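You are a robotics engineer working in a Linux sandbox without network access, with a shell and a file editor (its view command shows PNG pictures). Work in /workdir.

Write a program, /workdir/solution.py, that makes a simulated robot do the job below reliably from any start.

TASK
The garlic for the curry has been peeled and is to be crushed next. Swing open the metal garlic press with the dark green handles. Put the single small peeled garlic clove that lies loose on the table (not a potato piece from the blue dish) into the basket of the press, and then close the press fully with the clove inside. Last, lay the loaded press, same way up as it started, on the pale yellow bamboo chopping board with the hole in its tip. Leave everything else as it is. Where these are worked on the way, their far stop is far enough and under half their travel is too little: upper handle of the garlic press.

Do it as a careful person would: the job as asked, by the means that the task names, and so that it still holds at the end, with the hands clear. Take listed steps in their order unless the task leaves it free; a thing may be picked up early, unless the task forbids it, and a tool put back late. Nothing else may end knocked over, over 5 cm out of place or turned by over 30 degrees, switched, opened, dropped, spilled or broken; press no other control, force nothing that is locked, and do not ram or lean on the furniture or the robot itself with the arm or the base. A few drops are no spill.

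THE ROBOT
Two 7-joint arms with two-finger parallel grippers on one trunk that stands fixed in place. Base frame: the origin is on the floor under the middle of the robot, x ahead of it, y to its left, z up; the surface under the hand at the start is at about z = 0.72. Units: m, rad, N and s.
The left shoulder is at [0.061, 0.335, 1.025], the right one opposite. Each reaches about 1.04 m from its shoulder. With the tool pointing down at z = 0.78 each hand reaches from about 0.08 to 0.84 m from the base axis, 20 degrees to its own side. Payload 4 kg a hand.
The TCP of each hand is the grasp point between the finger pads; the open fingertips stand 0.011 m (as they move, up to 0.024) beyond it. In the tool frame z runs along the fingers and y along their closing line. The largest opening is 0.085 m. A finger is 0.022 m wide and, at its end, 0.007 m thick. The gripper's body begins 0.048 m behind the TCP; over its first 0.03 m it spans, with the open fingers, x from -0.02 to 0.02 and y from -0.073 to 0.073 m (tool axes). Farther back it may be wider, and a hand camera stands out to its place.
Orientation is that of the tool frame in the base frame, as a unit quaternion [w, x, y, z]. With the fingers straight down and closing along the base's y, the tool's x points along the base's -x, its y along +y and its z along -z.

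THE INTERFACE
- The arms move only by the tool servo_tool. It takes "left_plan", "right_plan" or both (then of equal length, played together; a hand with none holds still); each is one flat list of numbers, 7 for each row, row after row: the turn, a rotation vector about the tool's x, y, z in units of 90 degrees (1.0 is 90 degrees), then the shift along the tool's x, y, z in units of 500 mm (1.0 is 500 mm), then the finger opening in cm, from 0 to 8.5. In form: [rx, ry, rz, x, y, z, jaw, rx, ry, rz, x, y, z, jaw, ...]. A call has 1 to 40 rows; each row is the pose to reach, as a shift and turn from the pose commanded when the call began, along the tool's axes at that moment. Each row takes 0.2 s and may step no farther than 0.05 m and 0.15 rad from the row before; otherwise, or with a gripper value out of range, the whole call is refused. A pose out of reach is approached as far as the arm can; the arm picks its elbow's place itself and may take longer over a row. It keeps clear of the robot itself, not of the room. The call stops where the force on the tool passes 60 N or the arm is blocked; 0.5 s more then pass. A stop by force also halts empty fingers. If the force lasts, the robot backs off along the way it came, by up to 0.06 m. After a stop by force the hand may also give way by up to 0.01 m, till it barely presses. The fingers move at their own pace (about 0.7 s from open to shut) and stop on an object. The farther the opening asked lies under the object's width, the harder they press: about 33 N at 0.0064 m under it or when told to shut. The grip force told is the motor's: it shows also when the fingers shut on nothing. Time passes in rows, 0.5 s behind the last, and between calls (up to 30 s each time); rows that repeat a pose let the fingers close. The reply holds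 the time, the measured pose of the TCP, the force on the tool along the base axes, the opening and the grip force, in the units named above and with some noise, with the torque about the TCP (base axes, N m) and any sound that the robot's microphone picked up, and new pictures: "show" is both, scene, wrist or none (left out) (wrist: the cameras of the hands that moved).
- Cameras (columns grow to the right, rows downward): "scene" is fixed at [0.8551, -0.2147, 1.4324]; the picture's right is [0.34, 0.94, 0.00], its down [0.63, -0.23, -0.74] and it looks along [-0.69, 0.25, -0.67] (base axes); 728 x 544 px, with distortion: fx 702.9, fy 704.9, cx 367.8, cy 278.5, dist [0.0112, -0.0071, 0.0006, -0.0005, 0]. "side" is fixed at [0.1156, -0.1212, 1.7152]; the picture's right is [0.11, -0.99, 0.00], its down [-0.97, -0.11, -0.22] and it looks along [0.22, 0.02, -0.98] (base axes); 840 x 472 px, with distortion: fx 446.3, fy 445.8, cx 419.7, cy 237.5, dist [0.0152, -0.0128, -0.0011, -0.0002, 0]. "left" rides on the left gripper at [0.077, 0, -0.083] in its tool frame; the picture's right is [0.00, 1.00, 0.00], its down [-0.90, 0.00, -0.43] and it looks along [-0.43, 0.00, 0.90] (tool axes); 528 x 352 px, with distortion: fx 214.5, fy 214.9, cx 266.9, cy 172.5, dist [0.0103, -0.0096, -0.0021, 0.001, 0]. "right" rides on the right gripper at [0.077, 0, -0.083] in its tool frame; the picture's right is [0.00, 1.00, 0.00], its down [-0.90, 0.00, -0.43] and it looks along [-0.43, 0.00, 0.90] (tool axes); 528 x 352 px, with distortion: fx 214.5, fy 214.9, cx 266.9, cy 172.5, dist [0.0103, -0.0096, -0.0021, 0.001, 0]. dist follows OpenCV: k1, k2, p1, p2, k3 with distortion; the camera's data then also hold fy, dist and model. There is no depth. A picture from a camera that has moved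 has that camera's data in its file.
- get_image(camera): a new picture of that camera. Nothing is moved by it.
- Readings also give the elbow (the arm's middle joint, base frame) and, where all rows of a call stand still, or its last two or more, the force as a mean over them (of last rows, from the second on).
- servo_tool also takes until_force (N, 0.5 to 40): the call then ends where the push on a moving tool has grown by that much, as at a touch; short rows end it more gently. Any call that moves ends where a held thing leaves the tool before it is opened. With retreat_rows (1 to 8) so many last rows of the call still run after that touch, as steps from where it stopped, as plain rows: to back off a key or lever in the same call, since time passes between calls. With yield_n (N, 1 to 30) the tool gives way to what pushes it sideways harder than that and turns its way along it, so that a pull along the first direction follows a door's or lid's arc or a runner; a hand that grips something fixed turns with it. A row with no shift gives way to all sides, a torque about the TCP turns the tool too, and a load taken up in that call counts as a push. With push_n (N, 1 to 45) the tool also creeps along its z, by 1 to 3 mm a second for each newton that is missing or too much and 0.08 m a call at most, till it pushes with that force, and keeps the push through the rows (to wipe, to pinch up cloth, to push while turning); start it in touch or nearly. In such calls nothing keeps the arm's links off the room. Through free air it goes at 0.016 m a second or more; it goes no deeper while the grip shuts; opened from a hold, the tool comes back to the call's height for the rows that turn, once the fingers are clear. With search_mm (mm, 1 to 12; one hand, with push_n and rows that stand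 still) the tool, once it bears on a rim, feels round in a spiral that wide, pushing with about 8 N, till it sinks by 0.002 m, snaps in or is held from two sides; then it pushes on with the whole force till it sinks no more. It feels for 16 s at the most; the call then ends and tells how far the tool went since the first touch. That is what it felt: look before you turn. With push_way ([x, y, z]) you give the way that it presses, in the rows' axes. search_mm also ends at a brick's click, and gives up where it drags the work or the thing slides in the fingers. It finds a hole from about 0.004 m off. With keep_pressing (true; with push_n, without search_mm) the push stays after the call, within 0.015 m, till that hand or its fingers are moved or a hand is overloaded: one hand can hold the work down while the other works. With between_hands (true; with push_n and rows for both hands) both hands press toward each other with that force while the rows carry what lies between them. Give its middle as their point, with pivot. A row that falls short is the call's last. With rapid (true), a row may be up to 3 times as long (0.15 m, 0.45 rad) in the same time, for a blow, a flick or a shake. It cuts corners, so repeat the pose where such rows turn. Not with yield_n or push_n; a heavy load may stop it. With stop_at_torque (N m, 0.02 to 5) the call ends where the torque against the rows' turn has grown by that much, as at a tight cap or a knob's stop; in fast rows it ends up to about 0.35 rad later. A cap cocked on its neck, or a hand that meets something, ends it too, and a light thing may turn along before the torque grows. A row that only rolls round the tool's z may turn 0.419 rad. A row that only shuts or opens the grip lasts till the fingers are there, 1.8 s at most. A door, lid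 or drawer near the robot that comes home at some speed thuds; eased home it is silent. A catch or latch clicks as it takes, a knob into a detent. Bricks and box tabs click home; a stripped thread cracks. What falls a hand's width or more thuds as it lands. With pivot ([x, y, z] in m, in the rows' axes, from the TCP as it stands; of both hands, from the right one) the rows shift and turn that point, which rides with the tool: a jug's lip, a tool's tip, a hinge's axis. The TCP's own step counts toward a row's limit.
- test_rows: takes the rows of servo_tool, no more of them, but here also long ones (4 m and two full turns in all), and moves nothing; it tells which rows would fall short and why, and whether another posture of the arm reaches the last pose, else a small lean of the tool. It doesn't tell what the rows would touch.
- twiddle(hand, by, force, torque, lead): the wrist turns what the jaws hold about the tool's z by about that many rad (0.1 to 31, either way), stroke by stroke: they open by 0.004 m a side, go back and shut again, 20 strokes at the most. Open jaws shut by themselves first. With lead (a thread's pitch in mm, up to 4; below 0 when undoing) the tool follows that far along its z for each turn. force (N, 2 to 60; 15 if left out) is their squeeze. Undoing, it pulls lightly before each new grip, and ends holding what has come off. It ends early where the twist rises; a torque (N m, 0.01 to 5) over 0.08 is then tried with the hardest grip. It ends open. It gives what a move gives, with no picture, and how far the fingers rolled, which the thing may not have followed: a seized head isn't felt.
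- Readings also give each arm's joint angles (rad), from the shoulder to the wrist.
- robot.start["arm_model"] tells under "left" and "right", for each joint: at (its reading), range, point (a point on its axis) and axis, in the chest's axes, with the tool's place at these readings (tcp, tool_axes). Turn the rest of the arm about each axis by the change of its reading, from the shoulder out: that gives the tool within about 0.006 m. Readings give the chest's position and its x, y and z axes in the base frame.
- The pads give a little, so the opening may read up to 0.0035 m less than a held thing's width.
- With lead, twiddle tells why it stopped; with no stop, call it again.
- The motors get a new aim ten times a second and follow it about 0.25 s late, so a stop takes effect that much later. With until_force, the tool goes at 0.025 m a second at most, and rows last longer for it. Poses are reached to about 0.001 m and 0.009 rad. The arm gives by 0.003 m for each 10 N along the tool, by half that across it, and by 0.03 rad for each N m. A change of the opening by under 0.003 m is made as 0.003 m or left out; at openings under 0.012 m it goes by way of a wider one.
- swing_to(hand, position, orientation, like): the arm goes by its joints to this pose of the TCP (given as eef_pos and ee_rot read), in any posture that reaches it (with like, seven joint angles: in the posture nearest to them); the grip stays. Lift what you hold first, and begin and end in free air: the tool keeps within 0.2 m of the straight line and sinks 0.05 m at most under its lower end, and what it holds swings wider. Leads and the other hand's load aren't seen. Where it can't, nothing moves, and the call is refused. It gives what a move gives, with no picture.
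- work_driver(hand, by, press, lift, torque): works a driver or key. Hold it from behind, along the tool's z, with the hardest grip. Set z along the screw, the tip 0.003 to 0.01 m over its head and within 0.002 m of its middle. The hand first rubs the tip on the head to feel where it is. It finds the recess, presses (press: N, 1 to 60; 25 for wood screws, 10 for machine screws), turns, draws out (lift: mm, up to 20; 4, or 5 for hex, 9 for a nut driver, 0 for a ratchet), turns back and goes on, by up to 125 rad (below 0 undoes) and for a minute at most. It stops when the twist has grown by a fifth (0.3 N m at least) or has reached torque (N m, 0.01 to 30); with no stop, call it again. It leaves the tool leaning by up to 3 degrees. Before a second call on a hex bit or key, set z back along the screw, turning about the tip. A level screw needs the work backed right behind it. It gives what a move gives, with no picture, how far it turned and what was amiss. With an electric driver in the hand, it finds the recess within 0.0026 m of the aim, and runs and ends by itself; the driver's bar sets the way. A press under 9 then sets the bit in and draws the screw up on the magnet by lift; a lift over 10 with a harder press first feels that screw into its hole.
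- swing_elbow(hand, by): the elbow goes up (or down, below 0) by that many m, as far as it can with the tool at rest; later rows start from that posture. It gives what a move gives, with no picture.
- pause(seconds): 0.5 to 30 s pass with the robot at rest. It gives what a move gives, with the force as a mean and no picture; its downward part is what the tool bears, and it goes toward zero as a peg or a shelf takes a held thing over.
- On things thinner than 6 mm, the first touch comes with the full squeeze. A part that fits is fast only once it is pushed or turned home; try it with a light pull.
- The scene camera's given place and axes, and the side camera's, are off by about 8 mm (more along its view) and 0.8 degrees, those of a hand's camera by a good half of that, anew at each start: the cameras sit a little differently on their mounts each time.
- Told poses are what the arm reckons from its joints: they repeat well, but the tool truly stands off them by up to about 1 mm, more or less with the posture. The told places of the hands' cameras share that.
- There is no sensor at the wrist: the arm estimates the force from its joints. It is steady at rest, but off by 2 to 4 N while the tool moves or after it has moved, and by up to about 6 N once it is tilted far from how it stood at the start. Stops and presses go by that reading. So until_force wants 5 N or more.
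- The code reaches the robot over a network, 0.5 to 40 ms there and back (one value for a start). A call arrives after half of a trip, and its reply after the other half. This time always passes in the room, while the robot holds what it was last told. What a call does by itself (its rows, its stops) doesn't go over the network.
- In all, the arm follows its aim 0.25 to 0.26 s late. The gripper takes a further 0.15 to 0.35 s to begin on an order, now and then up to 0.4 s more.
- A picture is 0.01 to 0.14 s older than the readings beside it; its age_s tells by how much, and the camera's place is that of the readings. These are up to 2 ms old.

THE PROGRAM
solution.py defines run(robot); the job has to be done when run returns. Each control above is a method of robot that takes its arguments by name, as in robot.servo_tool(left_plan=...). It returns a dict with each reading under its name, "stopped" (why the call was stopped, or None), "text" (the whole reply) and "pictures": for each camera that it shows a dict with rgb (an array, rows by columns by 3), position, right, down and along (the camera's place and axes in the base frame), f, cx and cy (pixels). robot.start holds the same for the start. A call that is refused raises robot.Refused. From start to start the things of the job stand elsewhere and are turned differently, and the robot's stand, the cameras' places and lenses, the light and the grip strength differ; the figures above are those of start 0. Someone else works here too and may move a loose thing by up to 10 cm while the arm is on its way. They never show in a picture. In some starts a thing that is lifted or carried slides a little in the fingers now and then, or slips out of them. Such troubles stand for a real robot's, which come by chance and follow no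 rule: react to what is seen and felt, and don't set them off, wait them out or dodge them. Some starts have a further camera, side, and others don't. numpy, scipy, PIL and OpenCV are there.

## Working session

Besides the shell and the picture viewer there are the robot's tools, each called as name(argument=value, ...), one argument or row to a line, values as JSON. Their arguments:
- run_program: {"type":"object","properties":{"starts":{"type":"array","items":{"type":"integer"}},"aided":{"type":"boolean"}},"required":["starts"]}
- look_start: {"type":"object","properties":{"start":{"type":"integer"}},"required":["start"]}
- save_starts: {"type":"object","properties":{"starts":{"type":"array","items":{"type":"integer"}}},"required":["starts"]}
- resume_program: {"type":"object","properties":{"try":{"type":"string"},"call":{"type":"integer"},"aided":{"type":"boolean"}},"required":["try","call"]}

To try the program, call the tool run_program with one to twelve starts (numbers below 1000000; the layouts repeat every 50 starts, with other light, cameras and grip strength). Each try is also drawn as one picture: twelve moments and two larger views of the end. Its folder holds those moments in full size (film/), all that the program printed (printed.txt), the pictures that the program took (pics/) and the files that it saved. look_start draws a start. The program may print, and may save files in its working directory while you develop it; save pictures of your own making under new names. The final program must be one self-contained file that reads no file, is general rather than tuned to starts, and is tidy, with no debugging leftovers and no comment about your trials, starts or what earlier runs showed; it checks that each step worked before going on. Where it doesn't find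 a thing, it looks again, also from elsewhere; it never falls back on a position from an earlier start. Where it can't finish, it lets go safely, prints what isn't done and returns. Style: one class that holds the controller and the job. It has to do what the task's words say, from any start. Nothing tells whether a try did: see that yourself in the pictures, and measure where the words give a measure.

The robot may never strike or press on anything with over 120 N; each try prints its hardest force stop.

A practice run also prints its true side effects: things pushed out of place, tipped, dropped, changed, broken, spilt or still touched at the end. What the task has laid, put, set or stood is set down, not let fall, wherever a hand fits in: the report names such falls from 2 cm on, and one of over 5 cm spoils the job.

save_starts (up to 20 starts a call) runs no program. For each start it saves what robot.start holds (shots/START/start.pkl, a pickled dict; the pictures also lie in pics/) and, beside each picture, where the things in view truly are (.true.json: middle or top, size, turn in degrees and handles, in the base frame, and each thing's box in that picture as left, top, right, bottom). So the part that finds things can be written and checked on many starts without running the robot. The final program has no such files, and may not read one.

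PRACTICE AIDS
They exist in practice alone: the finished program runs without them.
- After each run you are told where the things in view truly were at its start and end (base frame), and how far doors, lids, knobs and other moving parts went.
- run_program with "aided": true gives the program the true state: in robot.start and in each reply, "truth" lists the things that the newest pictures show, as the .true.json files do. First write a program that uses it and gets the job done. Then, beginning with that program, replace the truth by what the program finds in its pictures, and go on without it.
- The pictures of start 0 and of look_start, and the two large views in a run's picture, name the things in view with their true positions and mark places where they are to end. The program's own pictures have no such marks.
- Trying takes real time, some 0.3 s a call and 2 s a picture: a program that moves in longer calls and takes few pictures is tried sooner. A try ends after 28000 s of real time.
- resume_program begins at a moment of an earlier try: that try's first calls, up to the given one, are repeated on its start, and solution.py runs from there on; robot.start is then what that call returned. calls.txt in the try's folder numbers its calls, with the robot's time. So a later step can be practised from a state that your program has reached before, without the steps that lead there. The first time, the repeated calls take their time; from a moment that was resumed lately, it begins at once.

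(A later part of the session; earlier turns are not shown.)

View /tmp/m1.png

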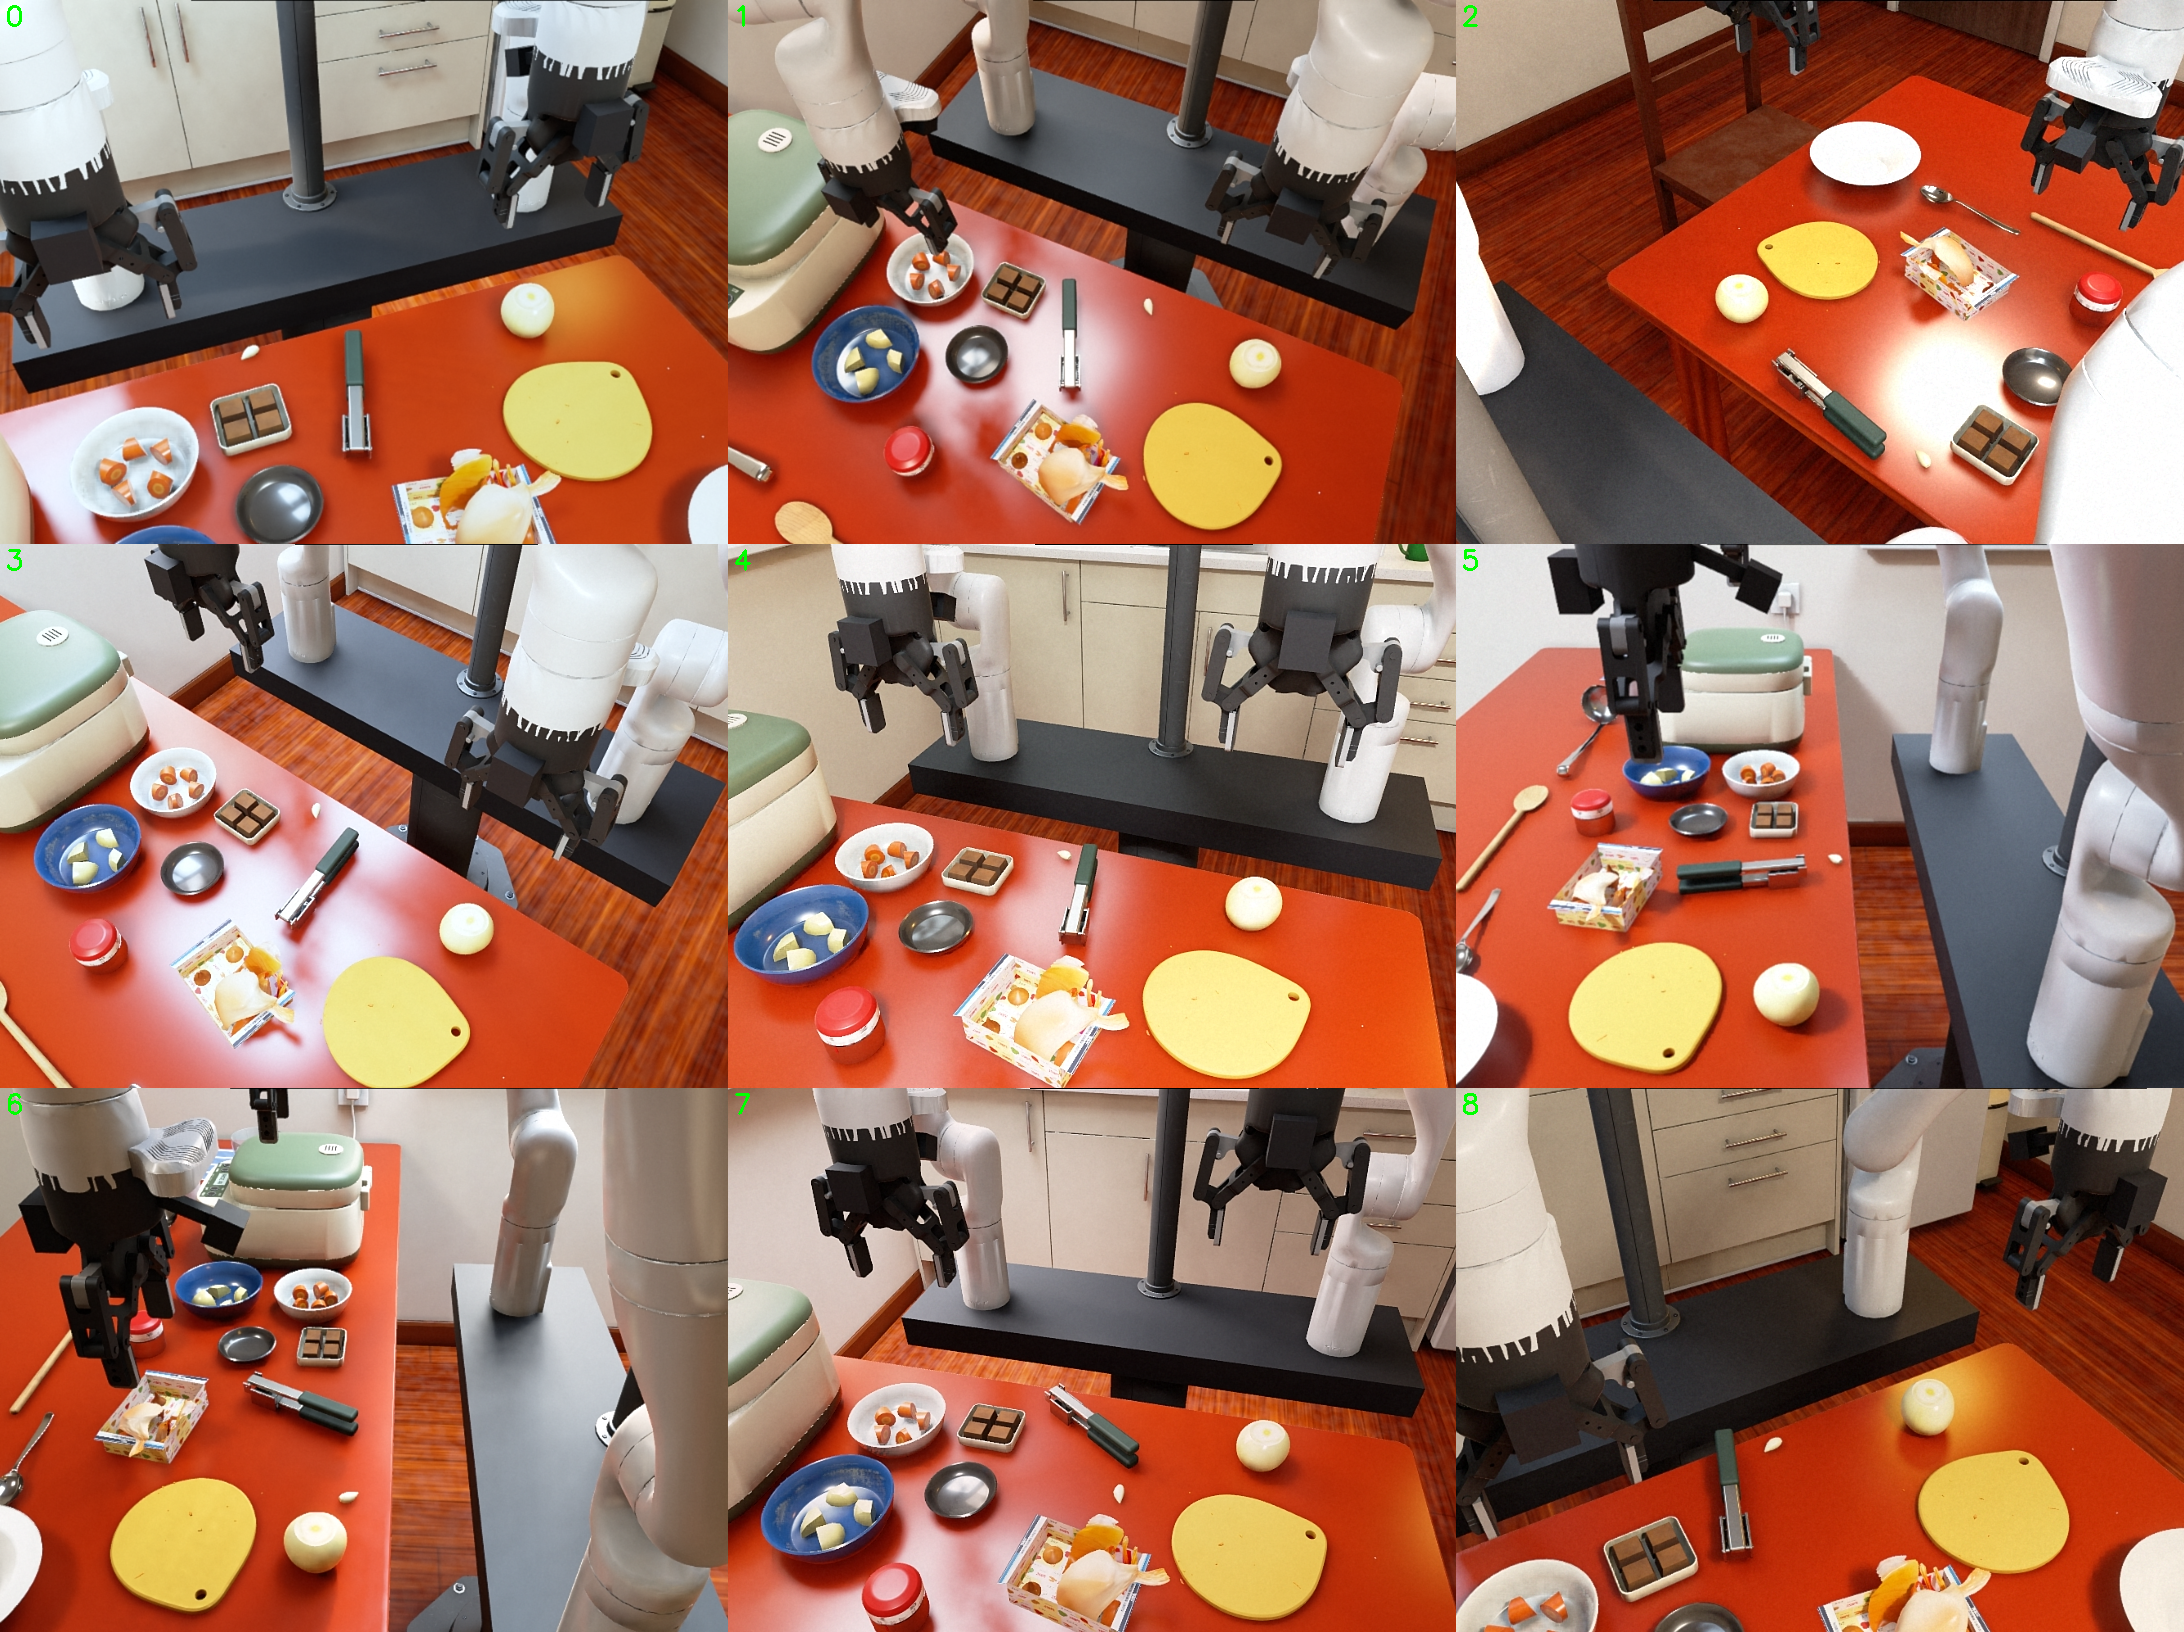

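View /tmp/m2.png

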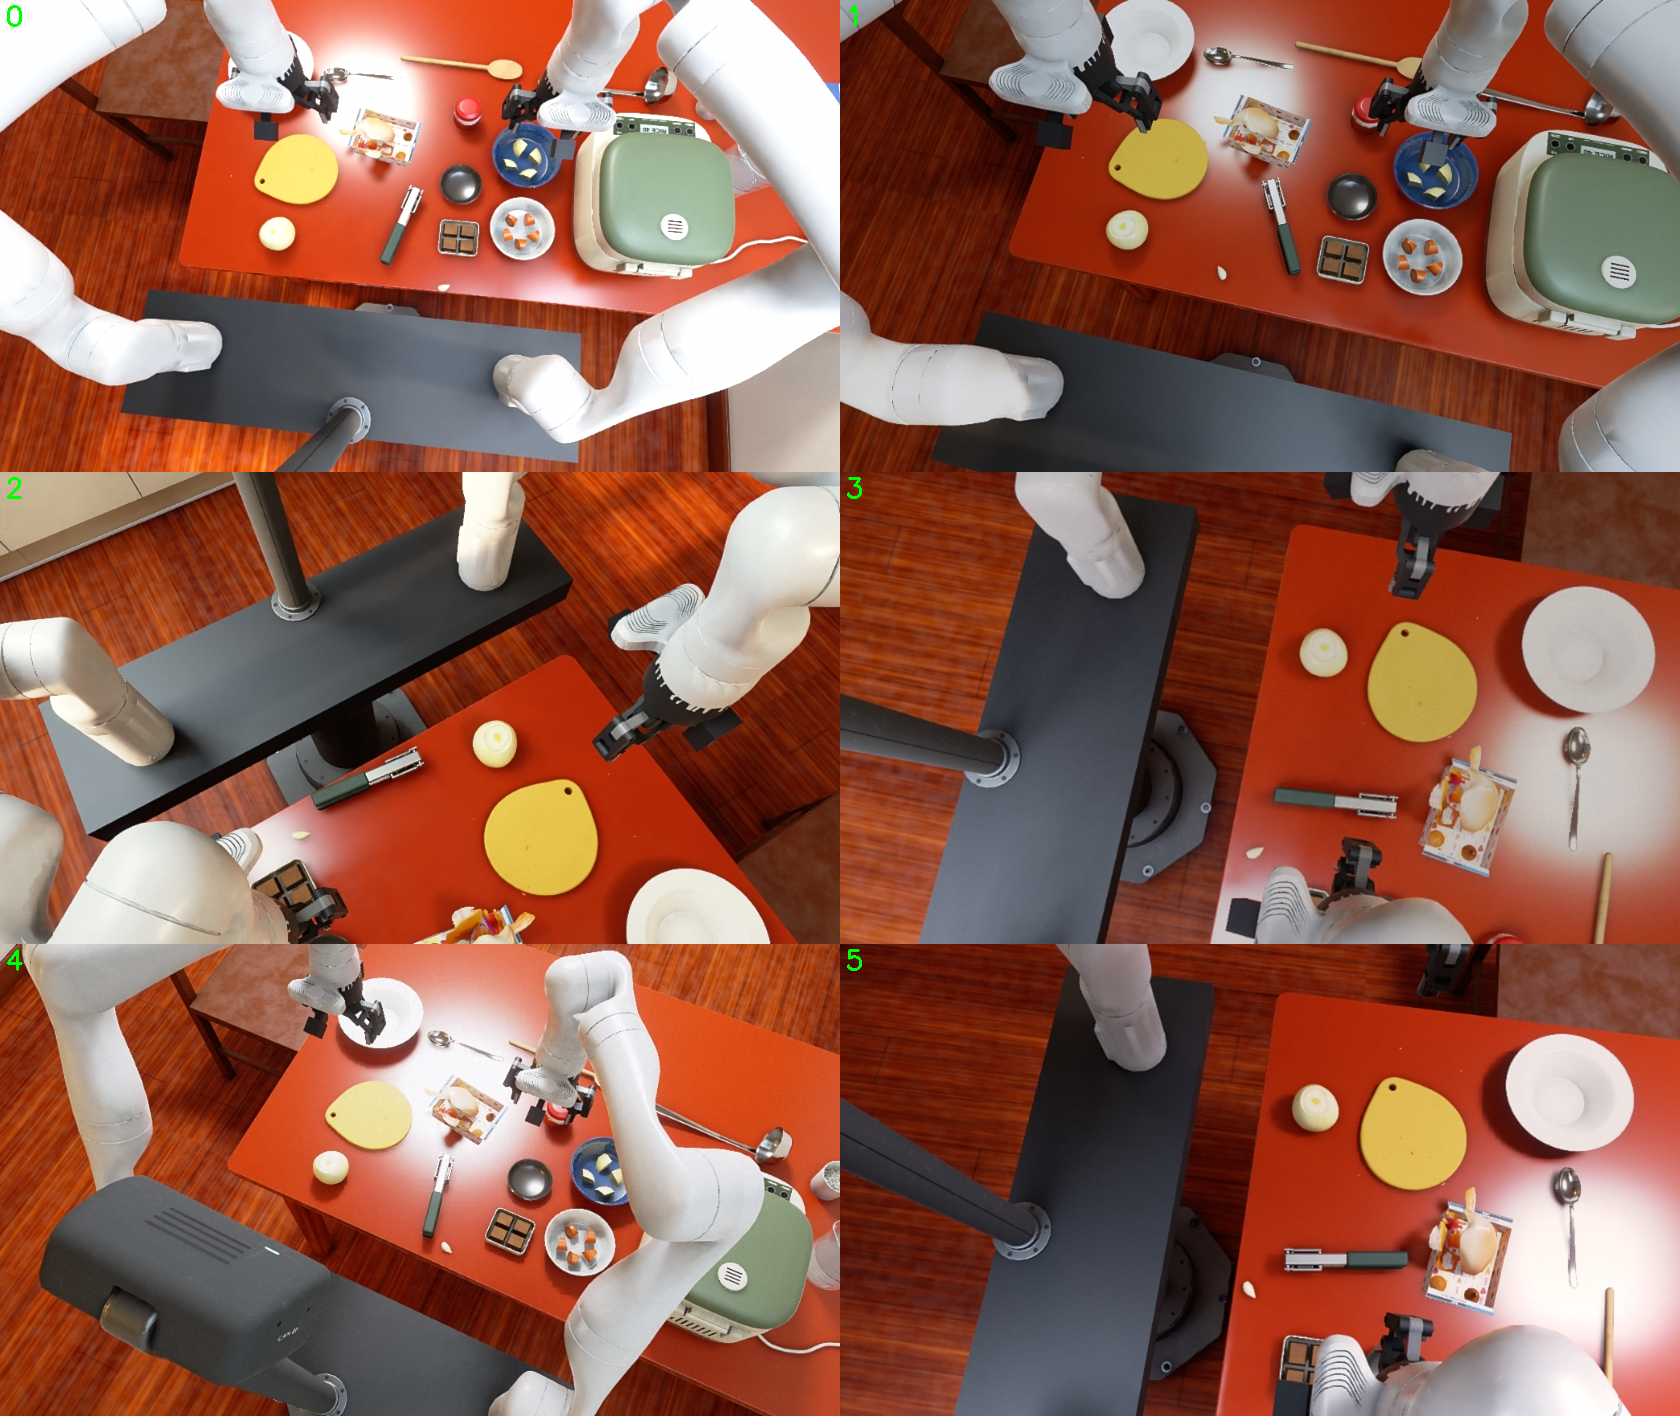

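```bash
cd /workdir; cat > dev/base.py <<'E'
import numpy as np, pickle, os
from scipy.spatial.transform import Rotation as Rot

def quat_R(q): return Rot.from_quat([q[1],q[2],q[3],q[0]]).as_matrix()
def R_quat(R):
    q=Rot.from_matrix(R).as_quat(); return [float(q[3]),float(q[0]),float(q[1]),float(q[2])]
def Rz(a): return Rot.from_rotvec([0,0,a]).as_matrix()
def Rax(ax,a): return Rot.from_rotvec(np.asarray(ax,float)*a).as_matrix()
DOWN=np.diag([-1.,1,-1])
def down(yaw): return Rz(yaw)@DOWN

class Dev:
    def __init__(s,robot):
        s.r=robot; s.last=robot.start; s.log=[]
        s.cmd={h:s.pose(h) for h in('left','right')}
        s.jaw={h:min(8.5,100*s.last[h+'_gripper_width']) for h in('left','right')}
    def pose(s,h): return np.array(s.last[h+'_eef_pos']),quat_R(s.last[h+'_ee_rot'])
    def truth(s,rep=None):
        return {t['name']:t for t in (rep or s.last).get('truth',{}).get('things',[])} if isinstance((rep or s.last).get('truth'),dict) else {t['name']:t for t in (rep or s.last).get('truth',[])}
    def rows(s,h,poses):
        p0,R0=s.cmd[h]; out=[]
        for p,R,j in poses:
            out+=list(Rot.from_matrix(R0.T@R).as_rotvec()/(np.pi/2))+list(R0.T@(p-p0)/0.5)+[j]
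        return [float(x) for x in out]
    def interp(s,a,b,j,step=0.03,rstep=0.12):
        (p0,R0),(p1,R1)=a,b
        rv=Rot.from_matrix(R0.T@R1).as_rotvec()
        n=max(1,int(np.ceil(max(np.linalg.norm(p1-p0)/step,np.linalg.norm(rv)/rstep))))
        return [(p0+(p1-p0)*k/n,R0@Rot.from_rotvec(rv*k/n).as_matrix(),j) for k in range(1,n+1)]
    def play(s,h,poses,**kw):
        for i in range(0,len(poses),40):
            ch=poses[i:i+40]
            k=dict(kw)
            if i+40<len(poses): k.pop('show',None)
            s.last=s.r.servo_tool(**{h+'_plan':s.rows(h,ch)},**k)
            s.jaw[h]=ch[-1][2]
            s.cmd[h]=ch[-1][:2]
            if s.last['stopped']:
                print('STOP',s.last['stopped']); s.cmd[h]=s.pose(h); break
        p,R=s.pose(h)
        print(h,'t',s.last['t'],'p',p,'err',np.round((p-poses[-1][0])*1000,1),np.round(Rot.from_matrix(R@poses[-1][1].T).as_rotvec(),4),'F',s.last[h+'_ft_force'],'T',s.last[h+'_wrist_torque'],'w',s.last[h+'_gripper_width'],s.last[h+'_gripper_force'],'q',s.last[h+'_joint angles'])
        s.log.append(s.last)
        return s.last
    def go(s,h,p,R=None,j=None,step=0.03,rstep=0.12,**kw):
        R=s.cmd[h][1] if R is None else R
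        j=s.jaw[h] if j is None else j
        return s.play(h,s.interp(s.cmd[h],(np.array(p,float),R),j,step,rstep),**kw)
    def grip(s,h,j,**kw):
        return s.play(h,[(*s.cmd[h],j)],**kw)
    def save(s): pickle.dump(s.log,open('log.pkl','wb'))
E
cat > dev/e1.py <<'E'
def run(robot):
    d=Dev(robot)
    print(os.getcwd(), os.listdir('.'), os.path.exists('/workdir/dev'))
    print(type(robot.start['truth']), robot.start['truth'])
    T=d.truth(); P=T['garlic press']; c=np.array(P['centre']); yaw=np.radians(P['yaw'])
    u=np.array([np.cos(yaw),np.sin(yaw),0]); z=np.array([0,0,1.])
    h='left'
    d.go('right',[0.35,-0.45,1.1])
    a=yaw-np.pi
    d.go(h,c+z*0.15,down(a),show='both')
    print(d.last['text'])
    d.go(h,c+z*0.08,down(a),show='wrist')
    d.go(h,c+z*0.05-u*0.06,down(a),show='wrist')
    d.go(h,c+z*0.08,down(a-np.pi/2),show='wrist')
    v=np.cross(z,u)
    d.go(h,c+z*0.05+v*0.04-0.04*u,down(a-np.pi/2),show='wrist')
    R=Rax(u,np.radians(-35))@down(a-np.pi/2)
    print(R)
    d.go(h,c+z*0.06-0.04*u,down(a-np.pi/2),show='wrist')
    d.save()
E
cat dev/base.py dev/e1.py > solution.py
```

```text
(no output)
```

run_program(
  starts=[0],
  aided=true,
)

```text
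start 0: the program ran to its end; ended at 14 s after 7 calls; force stops 0; side effects: none; picture: runs/003_start0/film.png
truly, at the start (base frame, m): upper handle of the garlic press middle [0.349, -0.057, 0.752], turned to -0.0 degrees (shut 0.0, open 125.0); peeled garlic clove middle [0.233, -0.169, 0.725], turned -69.0 degrees; basket of the garlic press top [0.414, -0.077, 0.726], turned 163.0 degrees; garlic press middle [0.359, -0.06, 0.738], turned 163.0 degrees; bamboo chopping board top [0.478, 0.189, 0.73], turned 90.0 degrees; rice cooker COOK key middle [0.584, -0.489, 0.86], slid to -0.0 (shut 0.0, open 0.002); rice cooker lid middle [0.425, -0.56, 0.901], turned to -0.0 degrees (shut 0.0, open 92.0); rice cooker OFF key middle [0.584, -0.514, 0.86], slid to -0.0 (shut 0.0, open 0.002); onion skin middle [0.53, 0.013, 0.751], turned 86.0 degrees; piece of carrot middle [0.399, -0.304, 0.737], turned -25.0 degrees; piece of carrot middle [0.403, -0.341, 0.738], turned 112.0 degrees; carrot peeling middle [0.54, 0.052, 0.746], turned 94.0 degrees; piece of potato middle [0.533, -0.295, 0.735], turned -87.0 degrees; carrot peeling middle [0.547, 0.061, 0.743], turned 91.0 degrees; blue dish middle [0.545, -0.325, 0.743], turned 90.0 degrees; piece of potato middle [0.516, -0.337, 0.734], turned -41.0 degrees
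truly, at the end (base frame, m): upper handle of the garlic press middle [0.349, -0.057, 0.752], turned to -0.0 degrees (shut 0.0, open 125.0); peeled garlic clove middle [0.233, -0.169, 0.725], turned -69.0 degrees; basket of the garlic press top [0.414, -0.077, 0.726], turned 163.0 degrees; garlic press middle [0.359, -0.06, 0.738], turned 163.0 degrees; bamboo chopping board top [0.478, 0.189, 0.73], turned 90.0 degrees; onion skin middle [0.53, 0.013, 0.751], turned 86.0 degrees; block of curry roux middle [0.362, -0.171, 0.733], turned 90.0 degrees; block of curry roux middle [0.329, -0.171, 0.733], turned 90.0 degrees; onion end middle [0.529, -0.04, 0.726], turned 110.0 degrees; roux tray middle [0.345, -0.19, 0.73], turned 90.0 degrees; carrot peeling middle [0.54, 0.052, 0.746], turned 94.0 degrees; onion skin middle [0.546, 0.032, 0.744], turned 90.0 degrees; block of curry roux middle [0.362, -0.209, 0.733], turned 90.0 degrees; carrot peeling middle [0.547, 0.061, 0.743], turned 91.0 degrees; block of curry roux middle [0.329, -0.209, 0.733], turned 90.0 degrees; small black dish middle [0.47, -0.185, 0.73], turned 90.0 degrees
truly, parts that move: upper handle of the garlic press turns from 0 (shut) to 125 (open) degrees: -0 at the start, -0 to -0 on the way, -0 at the end; rice cooker COOK key slides from 0 (shut) to 2 (open) mm: -0 at the start, -0 to -0 on the way, -0 at the end; rice cooker lid turns from 0 (shut) to 92 (open) degrees: -0 at the start, -0 to -0 on the way, -0 at the end; rice cooker OFF key slides from 0 (shut) to 2 (open) mm: -0 at the start, -0 to -0 on the way, -0 at the end
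': 0, 'foot_top_z': [0.72, 0.766]}, {'name': 'piece of potato', 'centre': [0.516, -0.337, 0.734], 'size': [0.038, 0.025, 0.02], 'yaw': -41.0, 'tilt': 0, 'foot_top_z': [0.724, 0.744]}]
right t 2.0 p [ 0.3495 -0.4499  1.1001] err [-0.5  0.1  0.1] [ 0.004 -0.004  0.002] F [-0.8, -0.5, -0.5] T [-0.05, -0.27, 0.07] w 0.0853 0.1 q [-1.527, 0.599, -1.878, 1.658, 0.569, 1.663, 2.796]
left t 4.3 p [ 0.3585 -0.0603  0.8871] err [-0.5 -0.3 -0.9] [ 0.0059 -0.0009 -0.0004] F [-1.4, 2.3, 0.0] T [-0.39, -0.3, -0.01] w 0.0853 0.1 q [0.614, 0.648, -0.492, 1.573, 0.347, 1.014, 2.229]
t: 4.3
left_eef_pos: [0.3585, -0.0603, 0.8871]
left_ee_rot: [0.0, 0.148, 0.989, 0.003]
left_ft_force: [-1.4, 2.3, 0.0]
left_wrist_torque: [-0.39, -0.3, -0.01]
left_gripper_width: 0.0853
left_gripper_force: 0.1
left_joint angles: [0.614, 0.648, -0.492, 1.573, 0.347, 1.014, 2.229]
left_elbow: [0.2689, 0.19, 1.3621]
right_eef_pos: [0.3499, -0.4497, 1.1006]
right_ee_rot: [0.0, 0.0, 1.0, 0.0]
right_ft_force: [-1.9, -0.2, -1.6]
right_wrist_torque: [-0.02, -0.32, 0.05]
right_gripper_width: 0.0853
right_gripper_force: 0.2
right_joint angles: [-1.522, 0.595, -1.873, 1.655, 0.569, 1.667, 2.794]
right_elbow: [0.0579, -0.562, 1.376]
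left joints allow a turn about the tool's z of: [1.396, -6.283]
chest position: [0.0, -0.0, 1.0248]
chest axes: [[1.0, 0.0, 0.0], [0.0, 1.0, 0.0], [0.0, 0.0, 1.0]]
left t 5.4 p [ 0.3593 -0.0605  0.8175] err [ 0.3 -0.5 -0.5] [ 0.004  -0.0006 -0.0004] F [-0.9, -1.8, -1.2] T [0.24, -0.27, -0.09] w 0.0853 0.0 q [0.651, 0.745, -0.429, 1.644, 0.393, 0.841, 2.192]
left t 6.6 p [ 0.4169 -0.0775  0.7872] err [ 0.5  0.  -0.8] [ 0.0043  0.0014 -0.0004] F [-1.2, 1.1, 0.3] T [-0.2, -0.3, -0.08] w 0.0853 0.0 q [0.616, 0.88, -0.419, 1.47, 0.419, 0.885, 2.269]
left t 12.7 p [ 0.3569 -0.0596  0.8176] err [-2.1  0.4 -0.4] [-0.0032 -0.0024  0.0073] F [-0.8, -0.3, -0.1] T [0.06, -0.2, -0.05] w 0.0853 0.0 q [0.356, 1.7, -2.047, 1.648, 1.681, 2.049, 3.058]
left t 13.4 p [ 0.357  -0.0597  0.818 ] err [-28.6  50.2  30. ] [-0.0036 -0.0052  0.0073] F [-0.8, -0.2, -0.2] T [0.06, -0.19, -0.05] w 0.0853 0.1 q [0.356, 1.698, -2.046, 1.648, 1.681, 2.049, 3.058]
[[ 2.39496880e-01  9.56304756e-01  1.67697520e-01]
 [ 7.83358996e-01 -2.92371705e-01  5.48513874e-01]
 [ 5.73576436e-01  7.26235795e-17 -8.19152044e-01]]
left t 14.3 p [ 0.369  -0.0215  0.8281] err [-28.3  50.2  30.1] [-0.0048 -0.0036  0.0073] F [-1.9, -0.3, -2.0] T [-0.06, -0.4, -0.09] w 0.0853 0.1 q [0.239, 1.637, -1.99, 1.721, 1.583, 1.991, 3.061]
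```

```bash
cd /workdir; ls -R runs/003_start0; head -c 600 runs/003_start0/printed.txt; cat runs/003_start0/calls.txt
```

```text
runs/003_start0:
calls.txt
film
film.png
log.pkl
pics
printed.txt
solution.py

runs/003_start0/film:
00_0s.png
01_0s.png
02_4s.png
03_4s.png
04_4s.png
05_4s.png
06_13s.png
07_13s.png
08_13s.png
09_13s.png
10_14s.png
11_14s.png

runs/003_start0/pics:
000_left.json
000_left.png
000_right.json
000_right.png
000_scene.json
000_scene.png
000_side.json
000_side.png
002_left.json
002_left.png
002_scene.json
002_scene.png
003_left.json
003_left.png
004_left.json
004_left.png
005_left.json
005_left.png
007_left.json
007_left.png
008_left.json
008_left.png
/workdir/runs/003_start0 ['.link', 'solution.py', 'printed.txt', 'pics'] True
<class 'list'> [{'name': 'upper handle of the garlic press', 'centre': [0.349, -0.057, 0.752], 'handles': [[0.299, -0.042, 0.754]], 'moves': 'turns', 'axis': [0.29, 0.96, 0.0], 'pivot': [0.441, -0.085, 0.75], 'now': -0.0, 'shut_open': [0.0, 125.0]}, {'name': 'peeled garlic clove', 'centre': [0.233, -0.169, 0.725], 'size': [0.027, 0.015, 0.011], 'yaw': -69.0, 'tilt': 7, 'foot_top_z': [0.718, 0.732]}, {'name': 'basket of the garlic press', 'top': [0.414, -0.077, 0.726], 'size': [0.037, 0.025], 'yaw': 163.0}, {'name': '1 2.0 s servo_tool
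2 4.3 s servo_tool
3 5.4 s servo_tool
4 6.6 s servo_tool
5 12.7 s servo_tool
6 13.4 s servo_tool
7 14.3 s servo_tool
```

View /workdir/runs/003_start0/film.png

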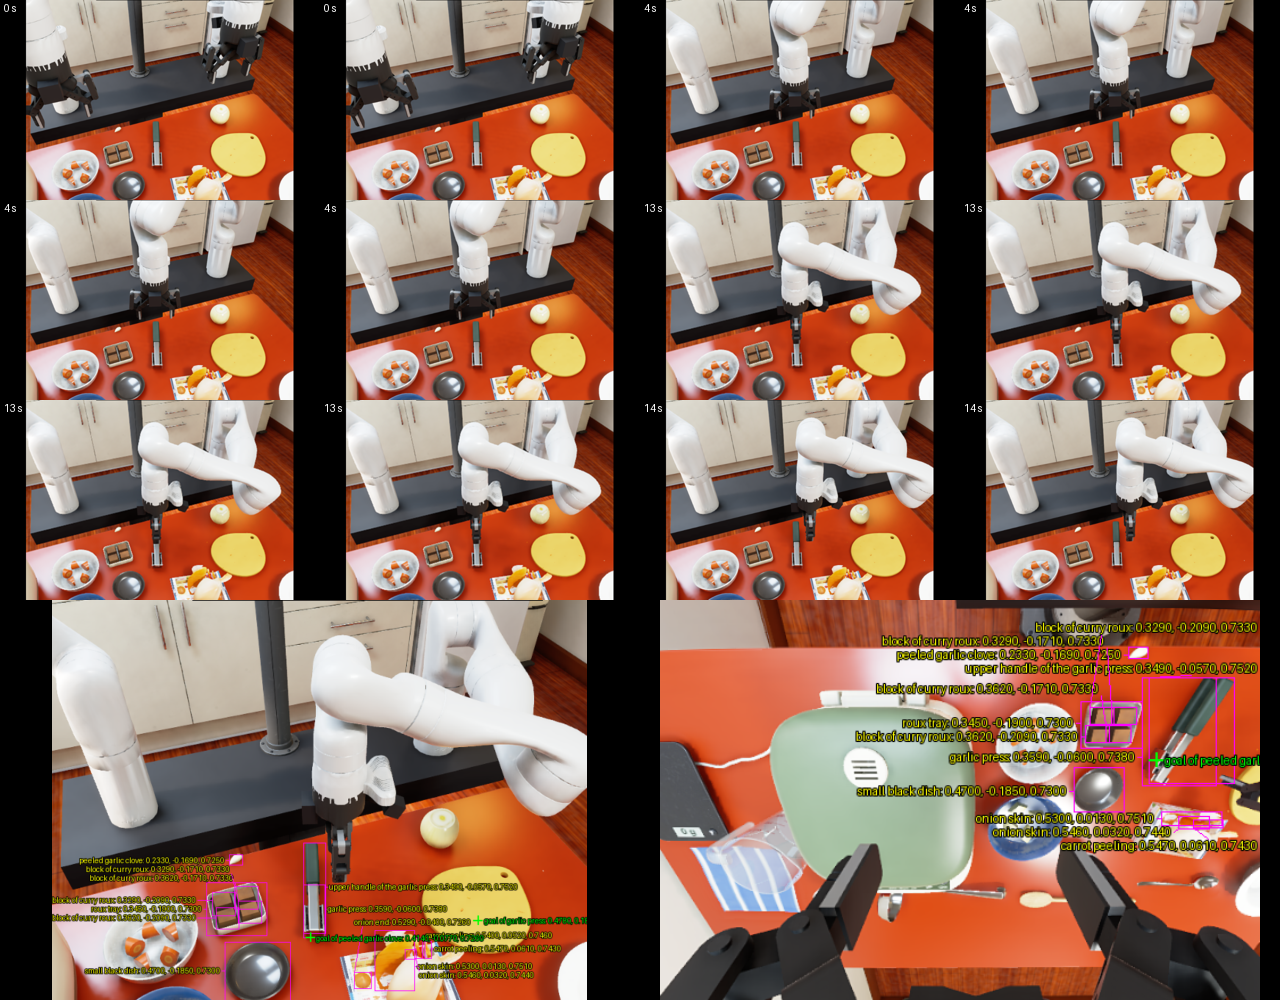

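```bash
cd /workdir; cat > dev/tile.py <<'E'
import sys,cv2,numpy as np
# tile.py cols scale files...
cols=int(sys.argv[1]); sc=float(sys.argv[2]); ims=[]
for f in sys.argv[3:]:
    crop=None
    if ':' in f: f,c=f.split(':'); crop=[int(x) for x in c.split(',')]
    im=cv2.imread(f)
    if crop: im=im[crop[1]:crop[3],crop[0]:crop[2]]
    im=cv2.resize(im,None,fx=sc,fy=sc,interpolation=cv2.INTER_CUBIC)
    cv2.putText(im,'/'.join(f.split('/')[-3:]).replace('/pics',''),(5,16),0,0.5,(0,255,0),1); ims.append(im)
h=max(i.shape[0] for i in ims); w=max(i.shape[1] for i in ims)
ims=[cv2.copyMakeBorder(i,0,h-i.shape[0],0,w-i.shape[1],0) for i in ims]
while len(ims)%cols: ims.append(ims[0]*0)
cv2.imwrite('/tmp/t.png',np.vstack([np.hstack(ims[i:i+cols]) for i in range(0,len(ims),cols)]))
E
p=runs/003_start0/pics; python3 dev/tile.py 2 1.8 $p/002_left.png $p/003_left.png $p/004_left.png $p/005_left.png $p/007_left.png $p/008_left.png
```

```text
(no output)
```

View /tmp/t.png

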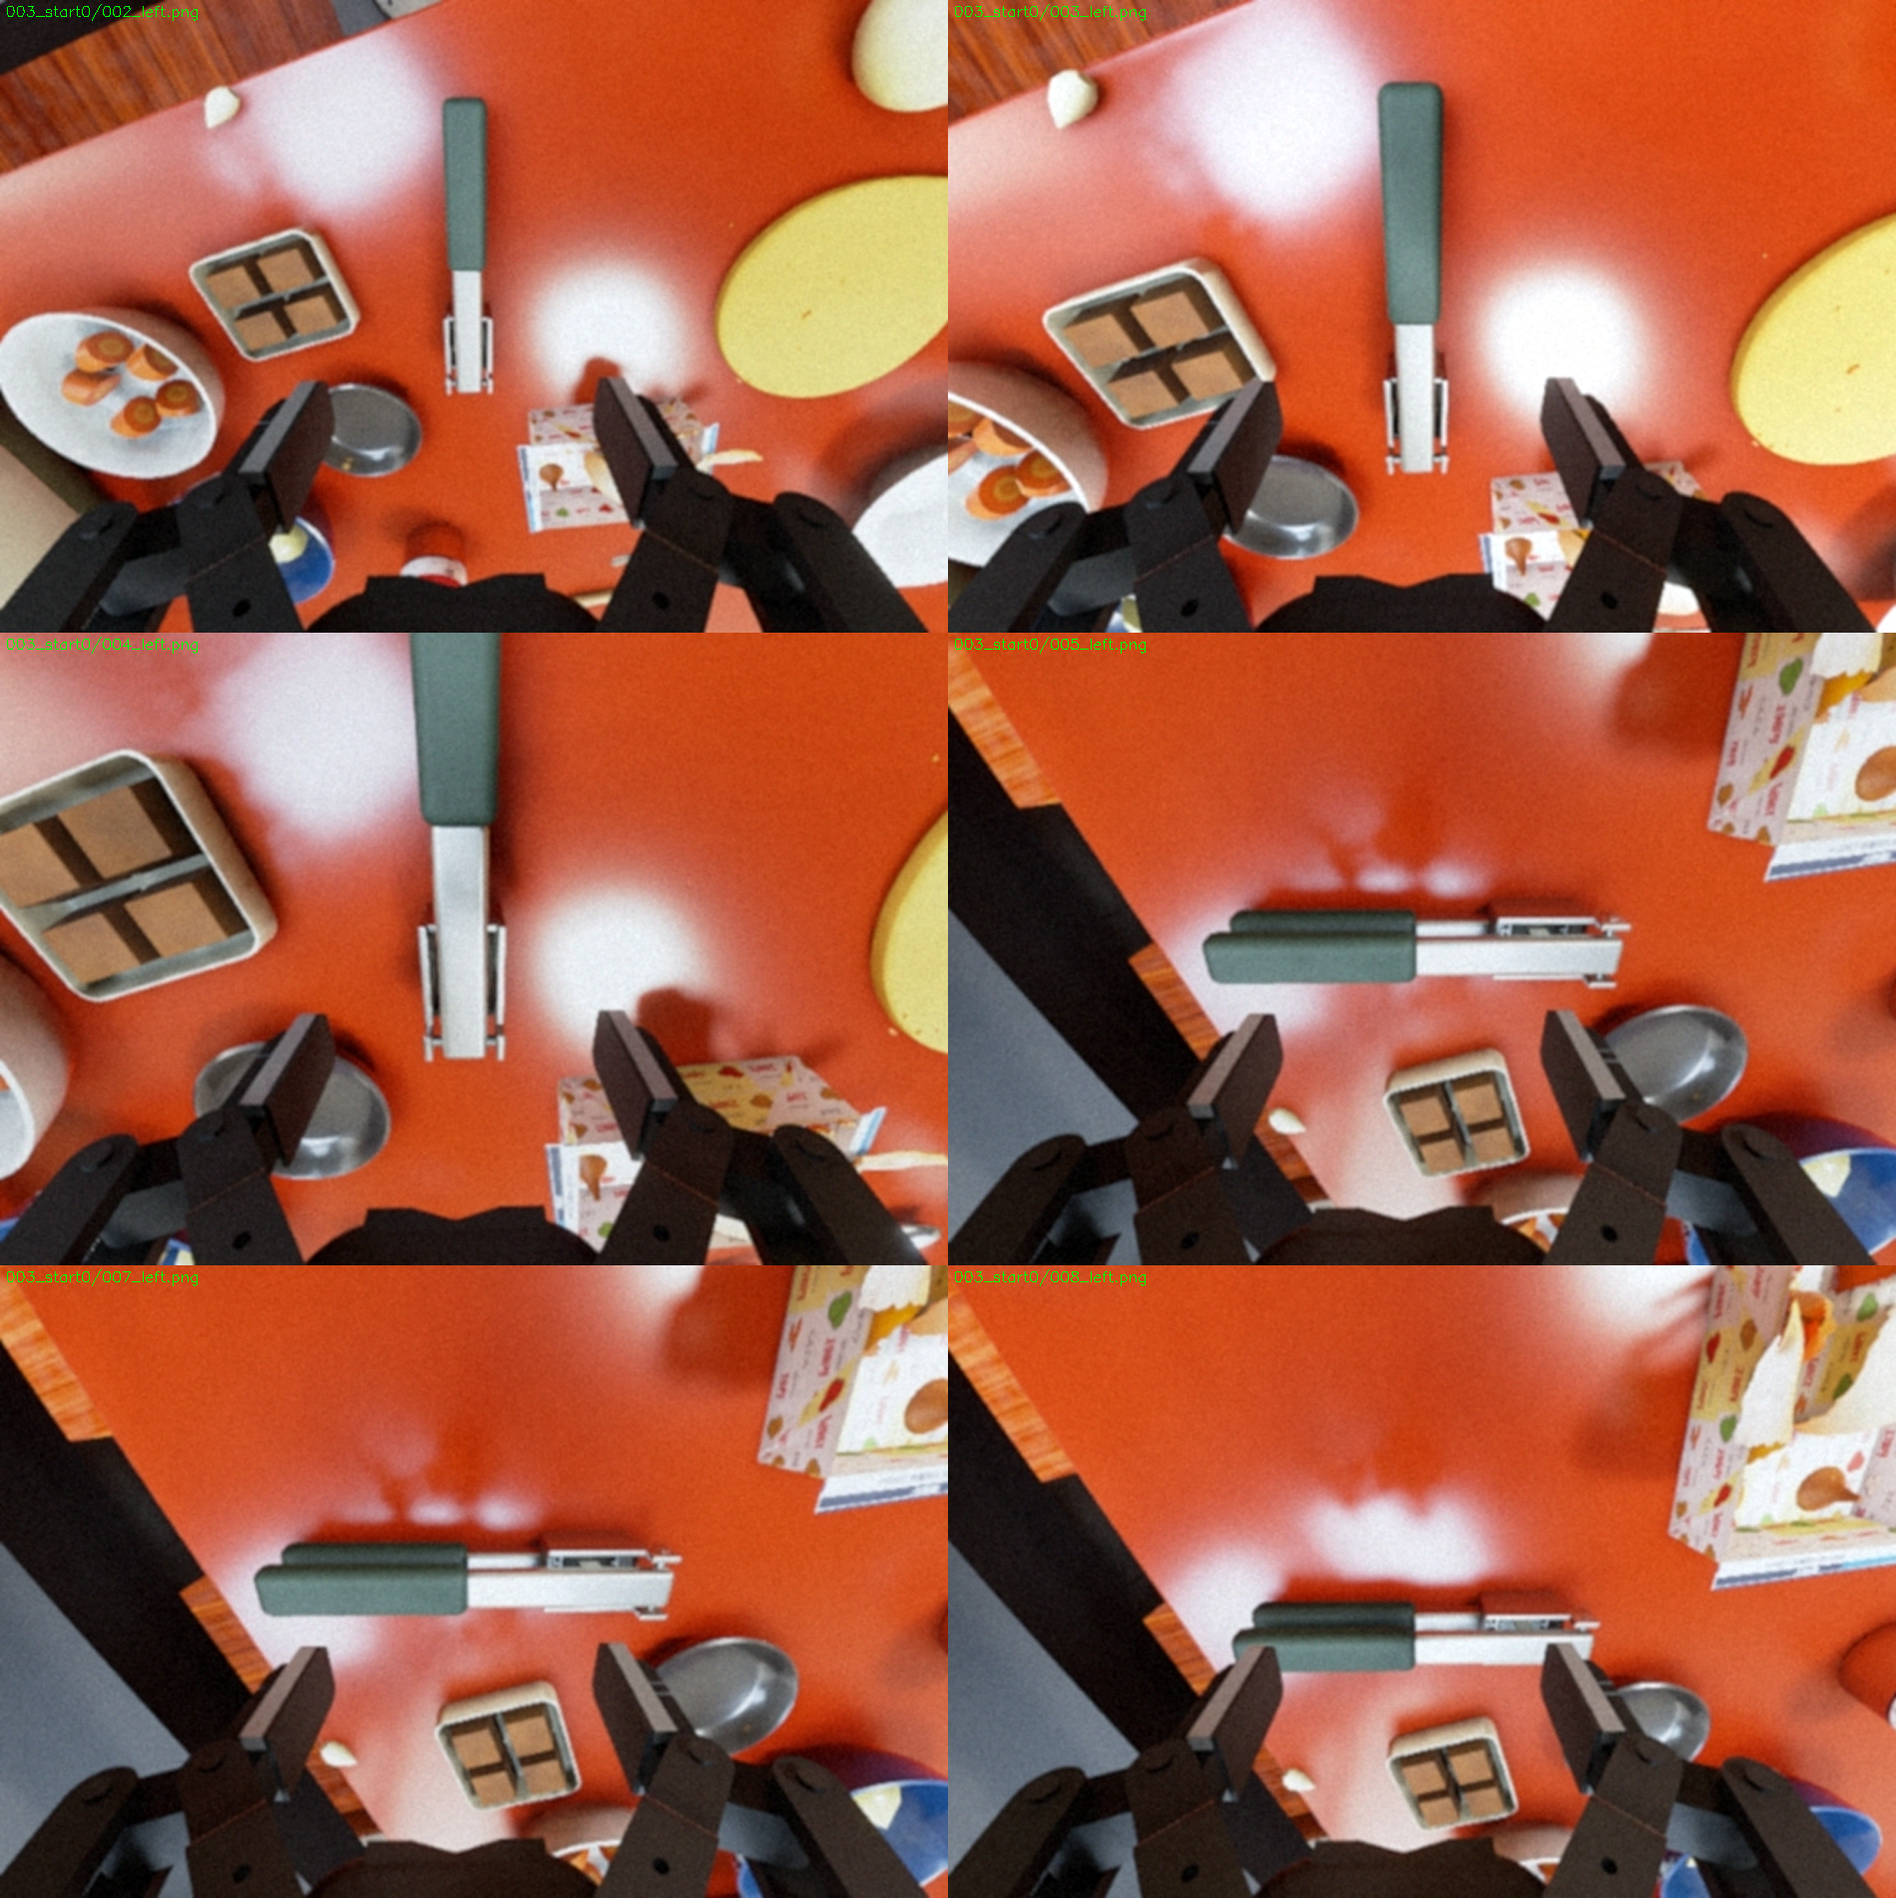

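```bash
cd /workdir; cat > dev/e2.py <<'E'
def run(robot):
    d=Dev(robot)
    T=d.truth(); P=T['garlic press']; c=np.array(P['centre']); yaw=np.radians(P['yaw'])
    u=np.array([np.cos(yaw),np.sin(yaw),0]); z=np.array([0,0,1.]); v=np.cross(z,u)
    piv=np.array(T['upper handle of the garlic press']['pivot'])
    h='left'
    d.go('right',[0.35,-0.40,1.1])
    a=yaw-np.pi
    d.go(h,c+z*0.18,down(a))
    d.go(h,c+z*0.18,down(a+np.pi/2))
    R=down(a+np.pi/2); x=R[:,0]; print('x',x,'v',v)
    R2=R@Rax([0,1,0],np.radians(-38))
    print(R2)
    d.go(h,c+z*0.18+x*0.05,R2)
    d.go(h,c+z*0.035+x*0.07,R2,show='both')
    d.go(h,c+z*0.04+x*0.05-u*0.05,R2,show='wrist')
    d.go(h,c+z*0.18+x*0.05,R2)
    d.go(h,c+z*0.18,down(a+np.pi/2))
    d.go(h,c+z*0.18,down(a+np.pi-0.01))
    d.go(h,c+z*0.1,down(a+np.pi),show='both')
    d.save()
E
cat dev/base.py dev/e2.py > solution.py
```

```text
(no output)
```

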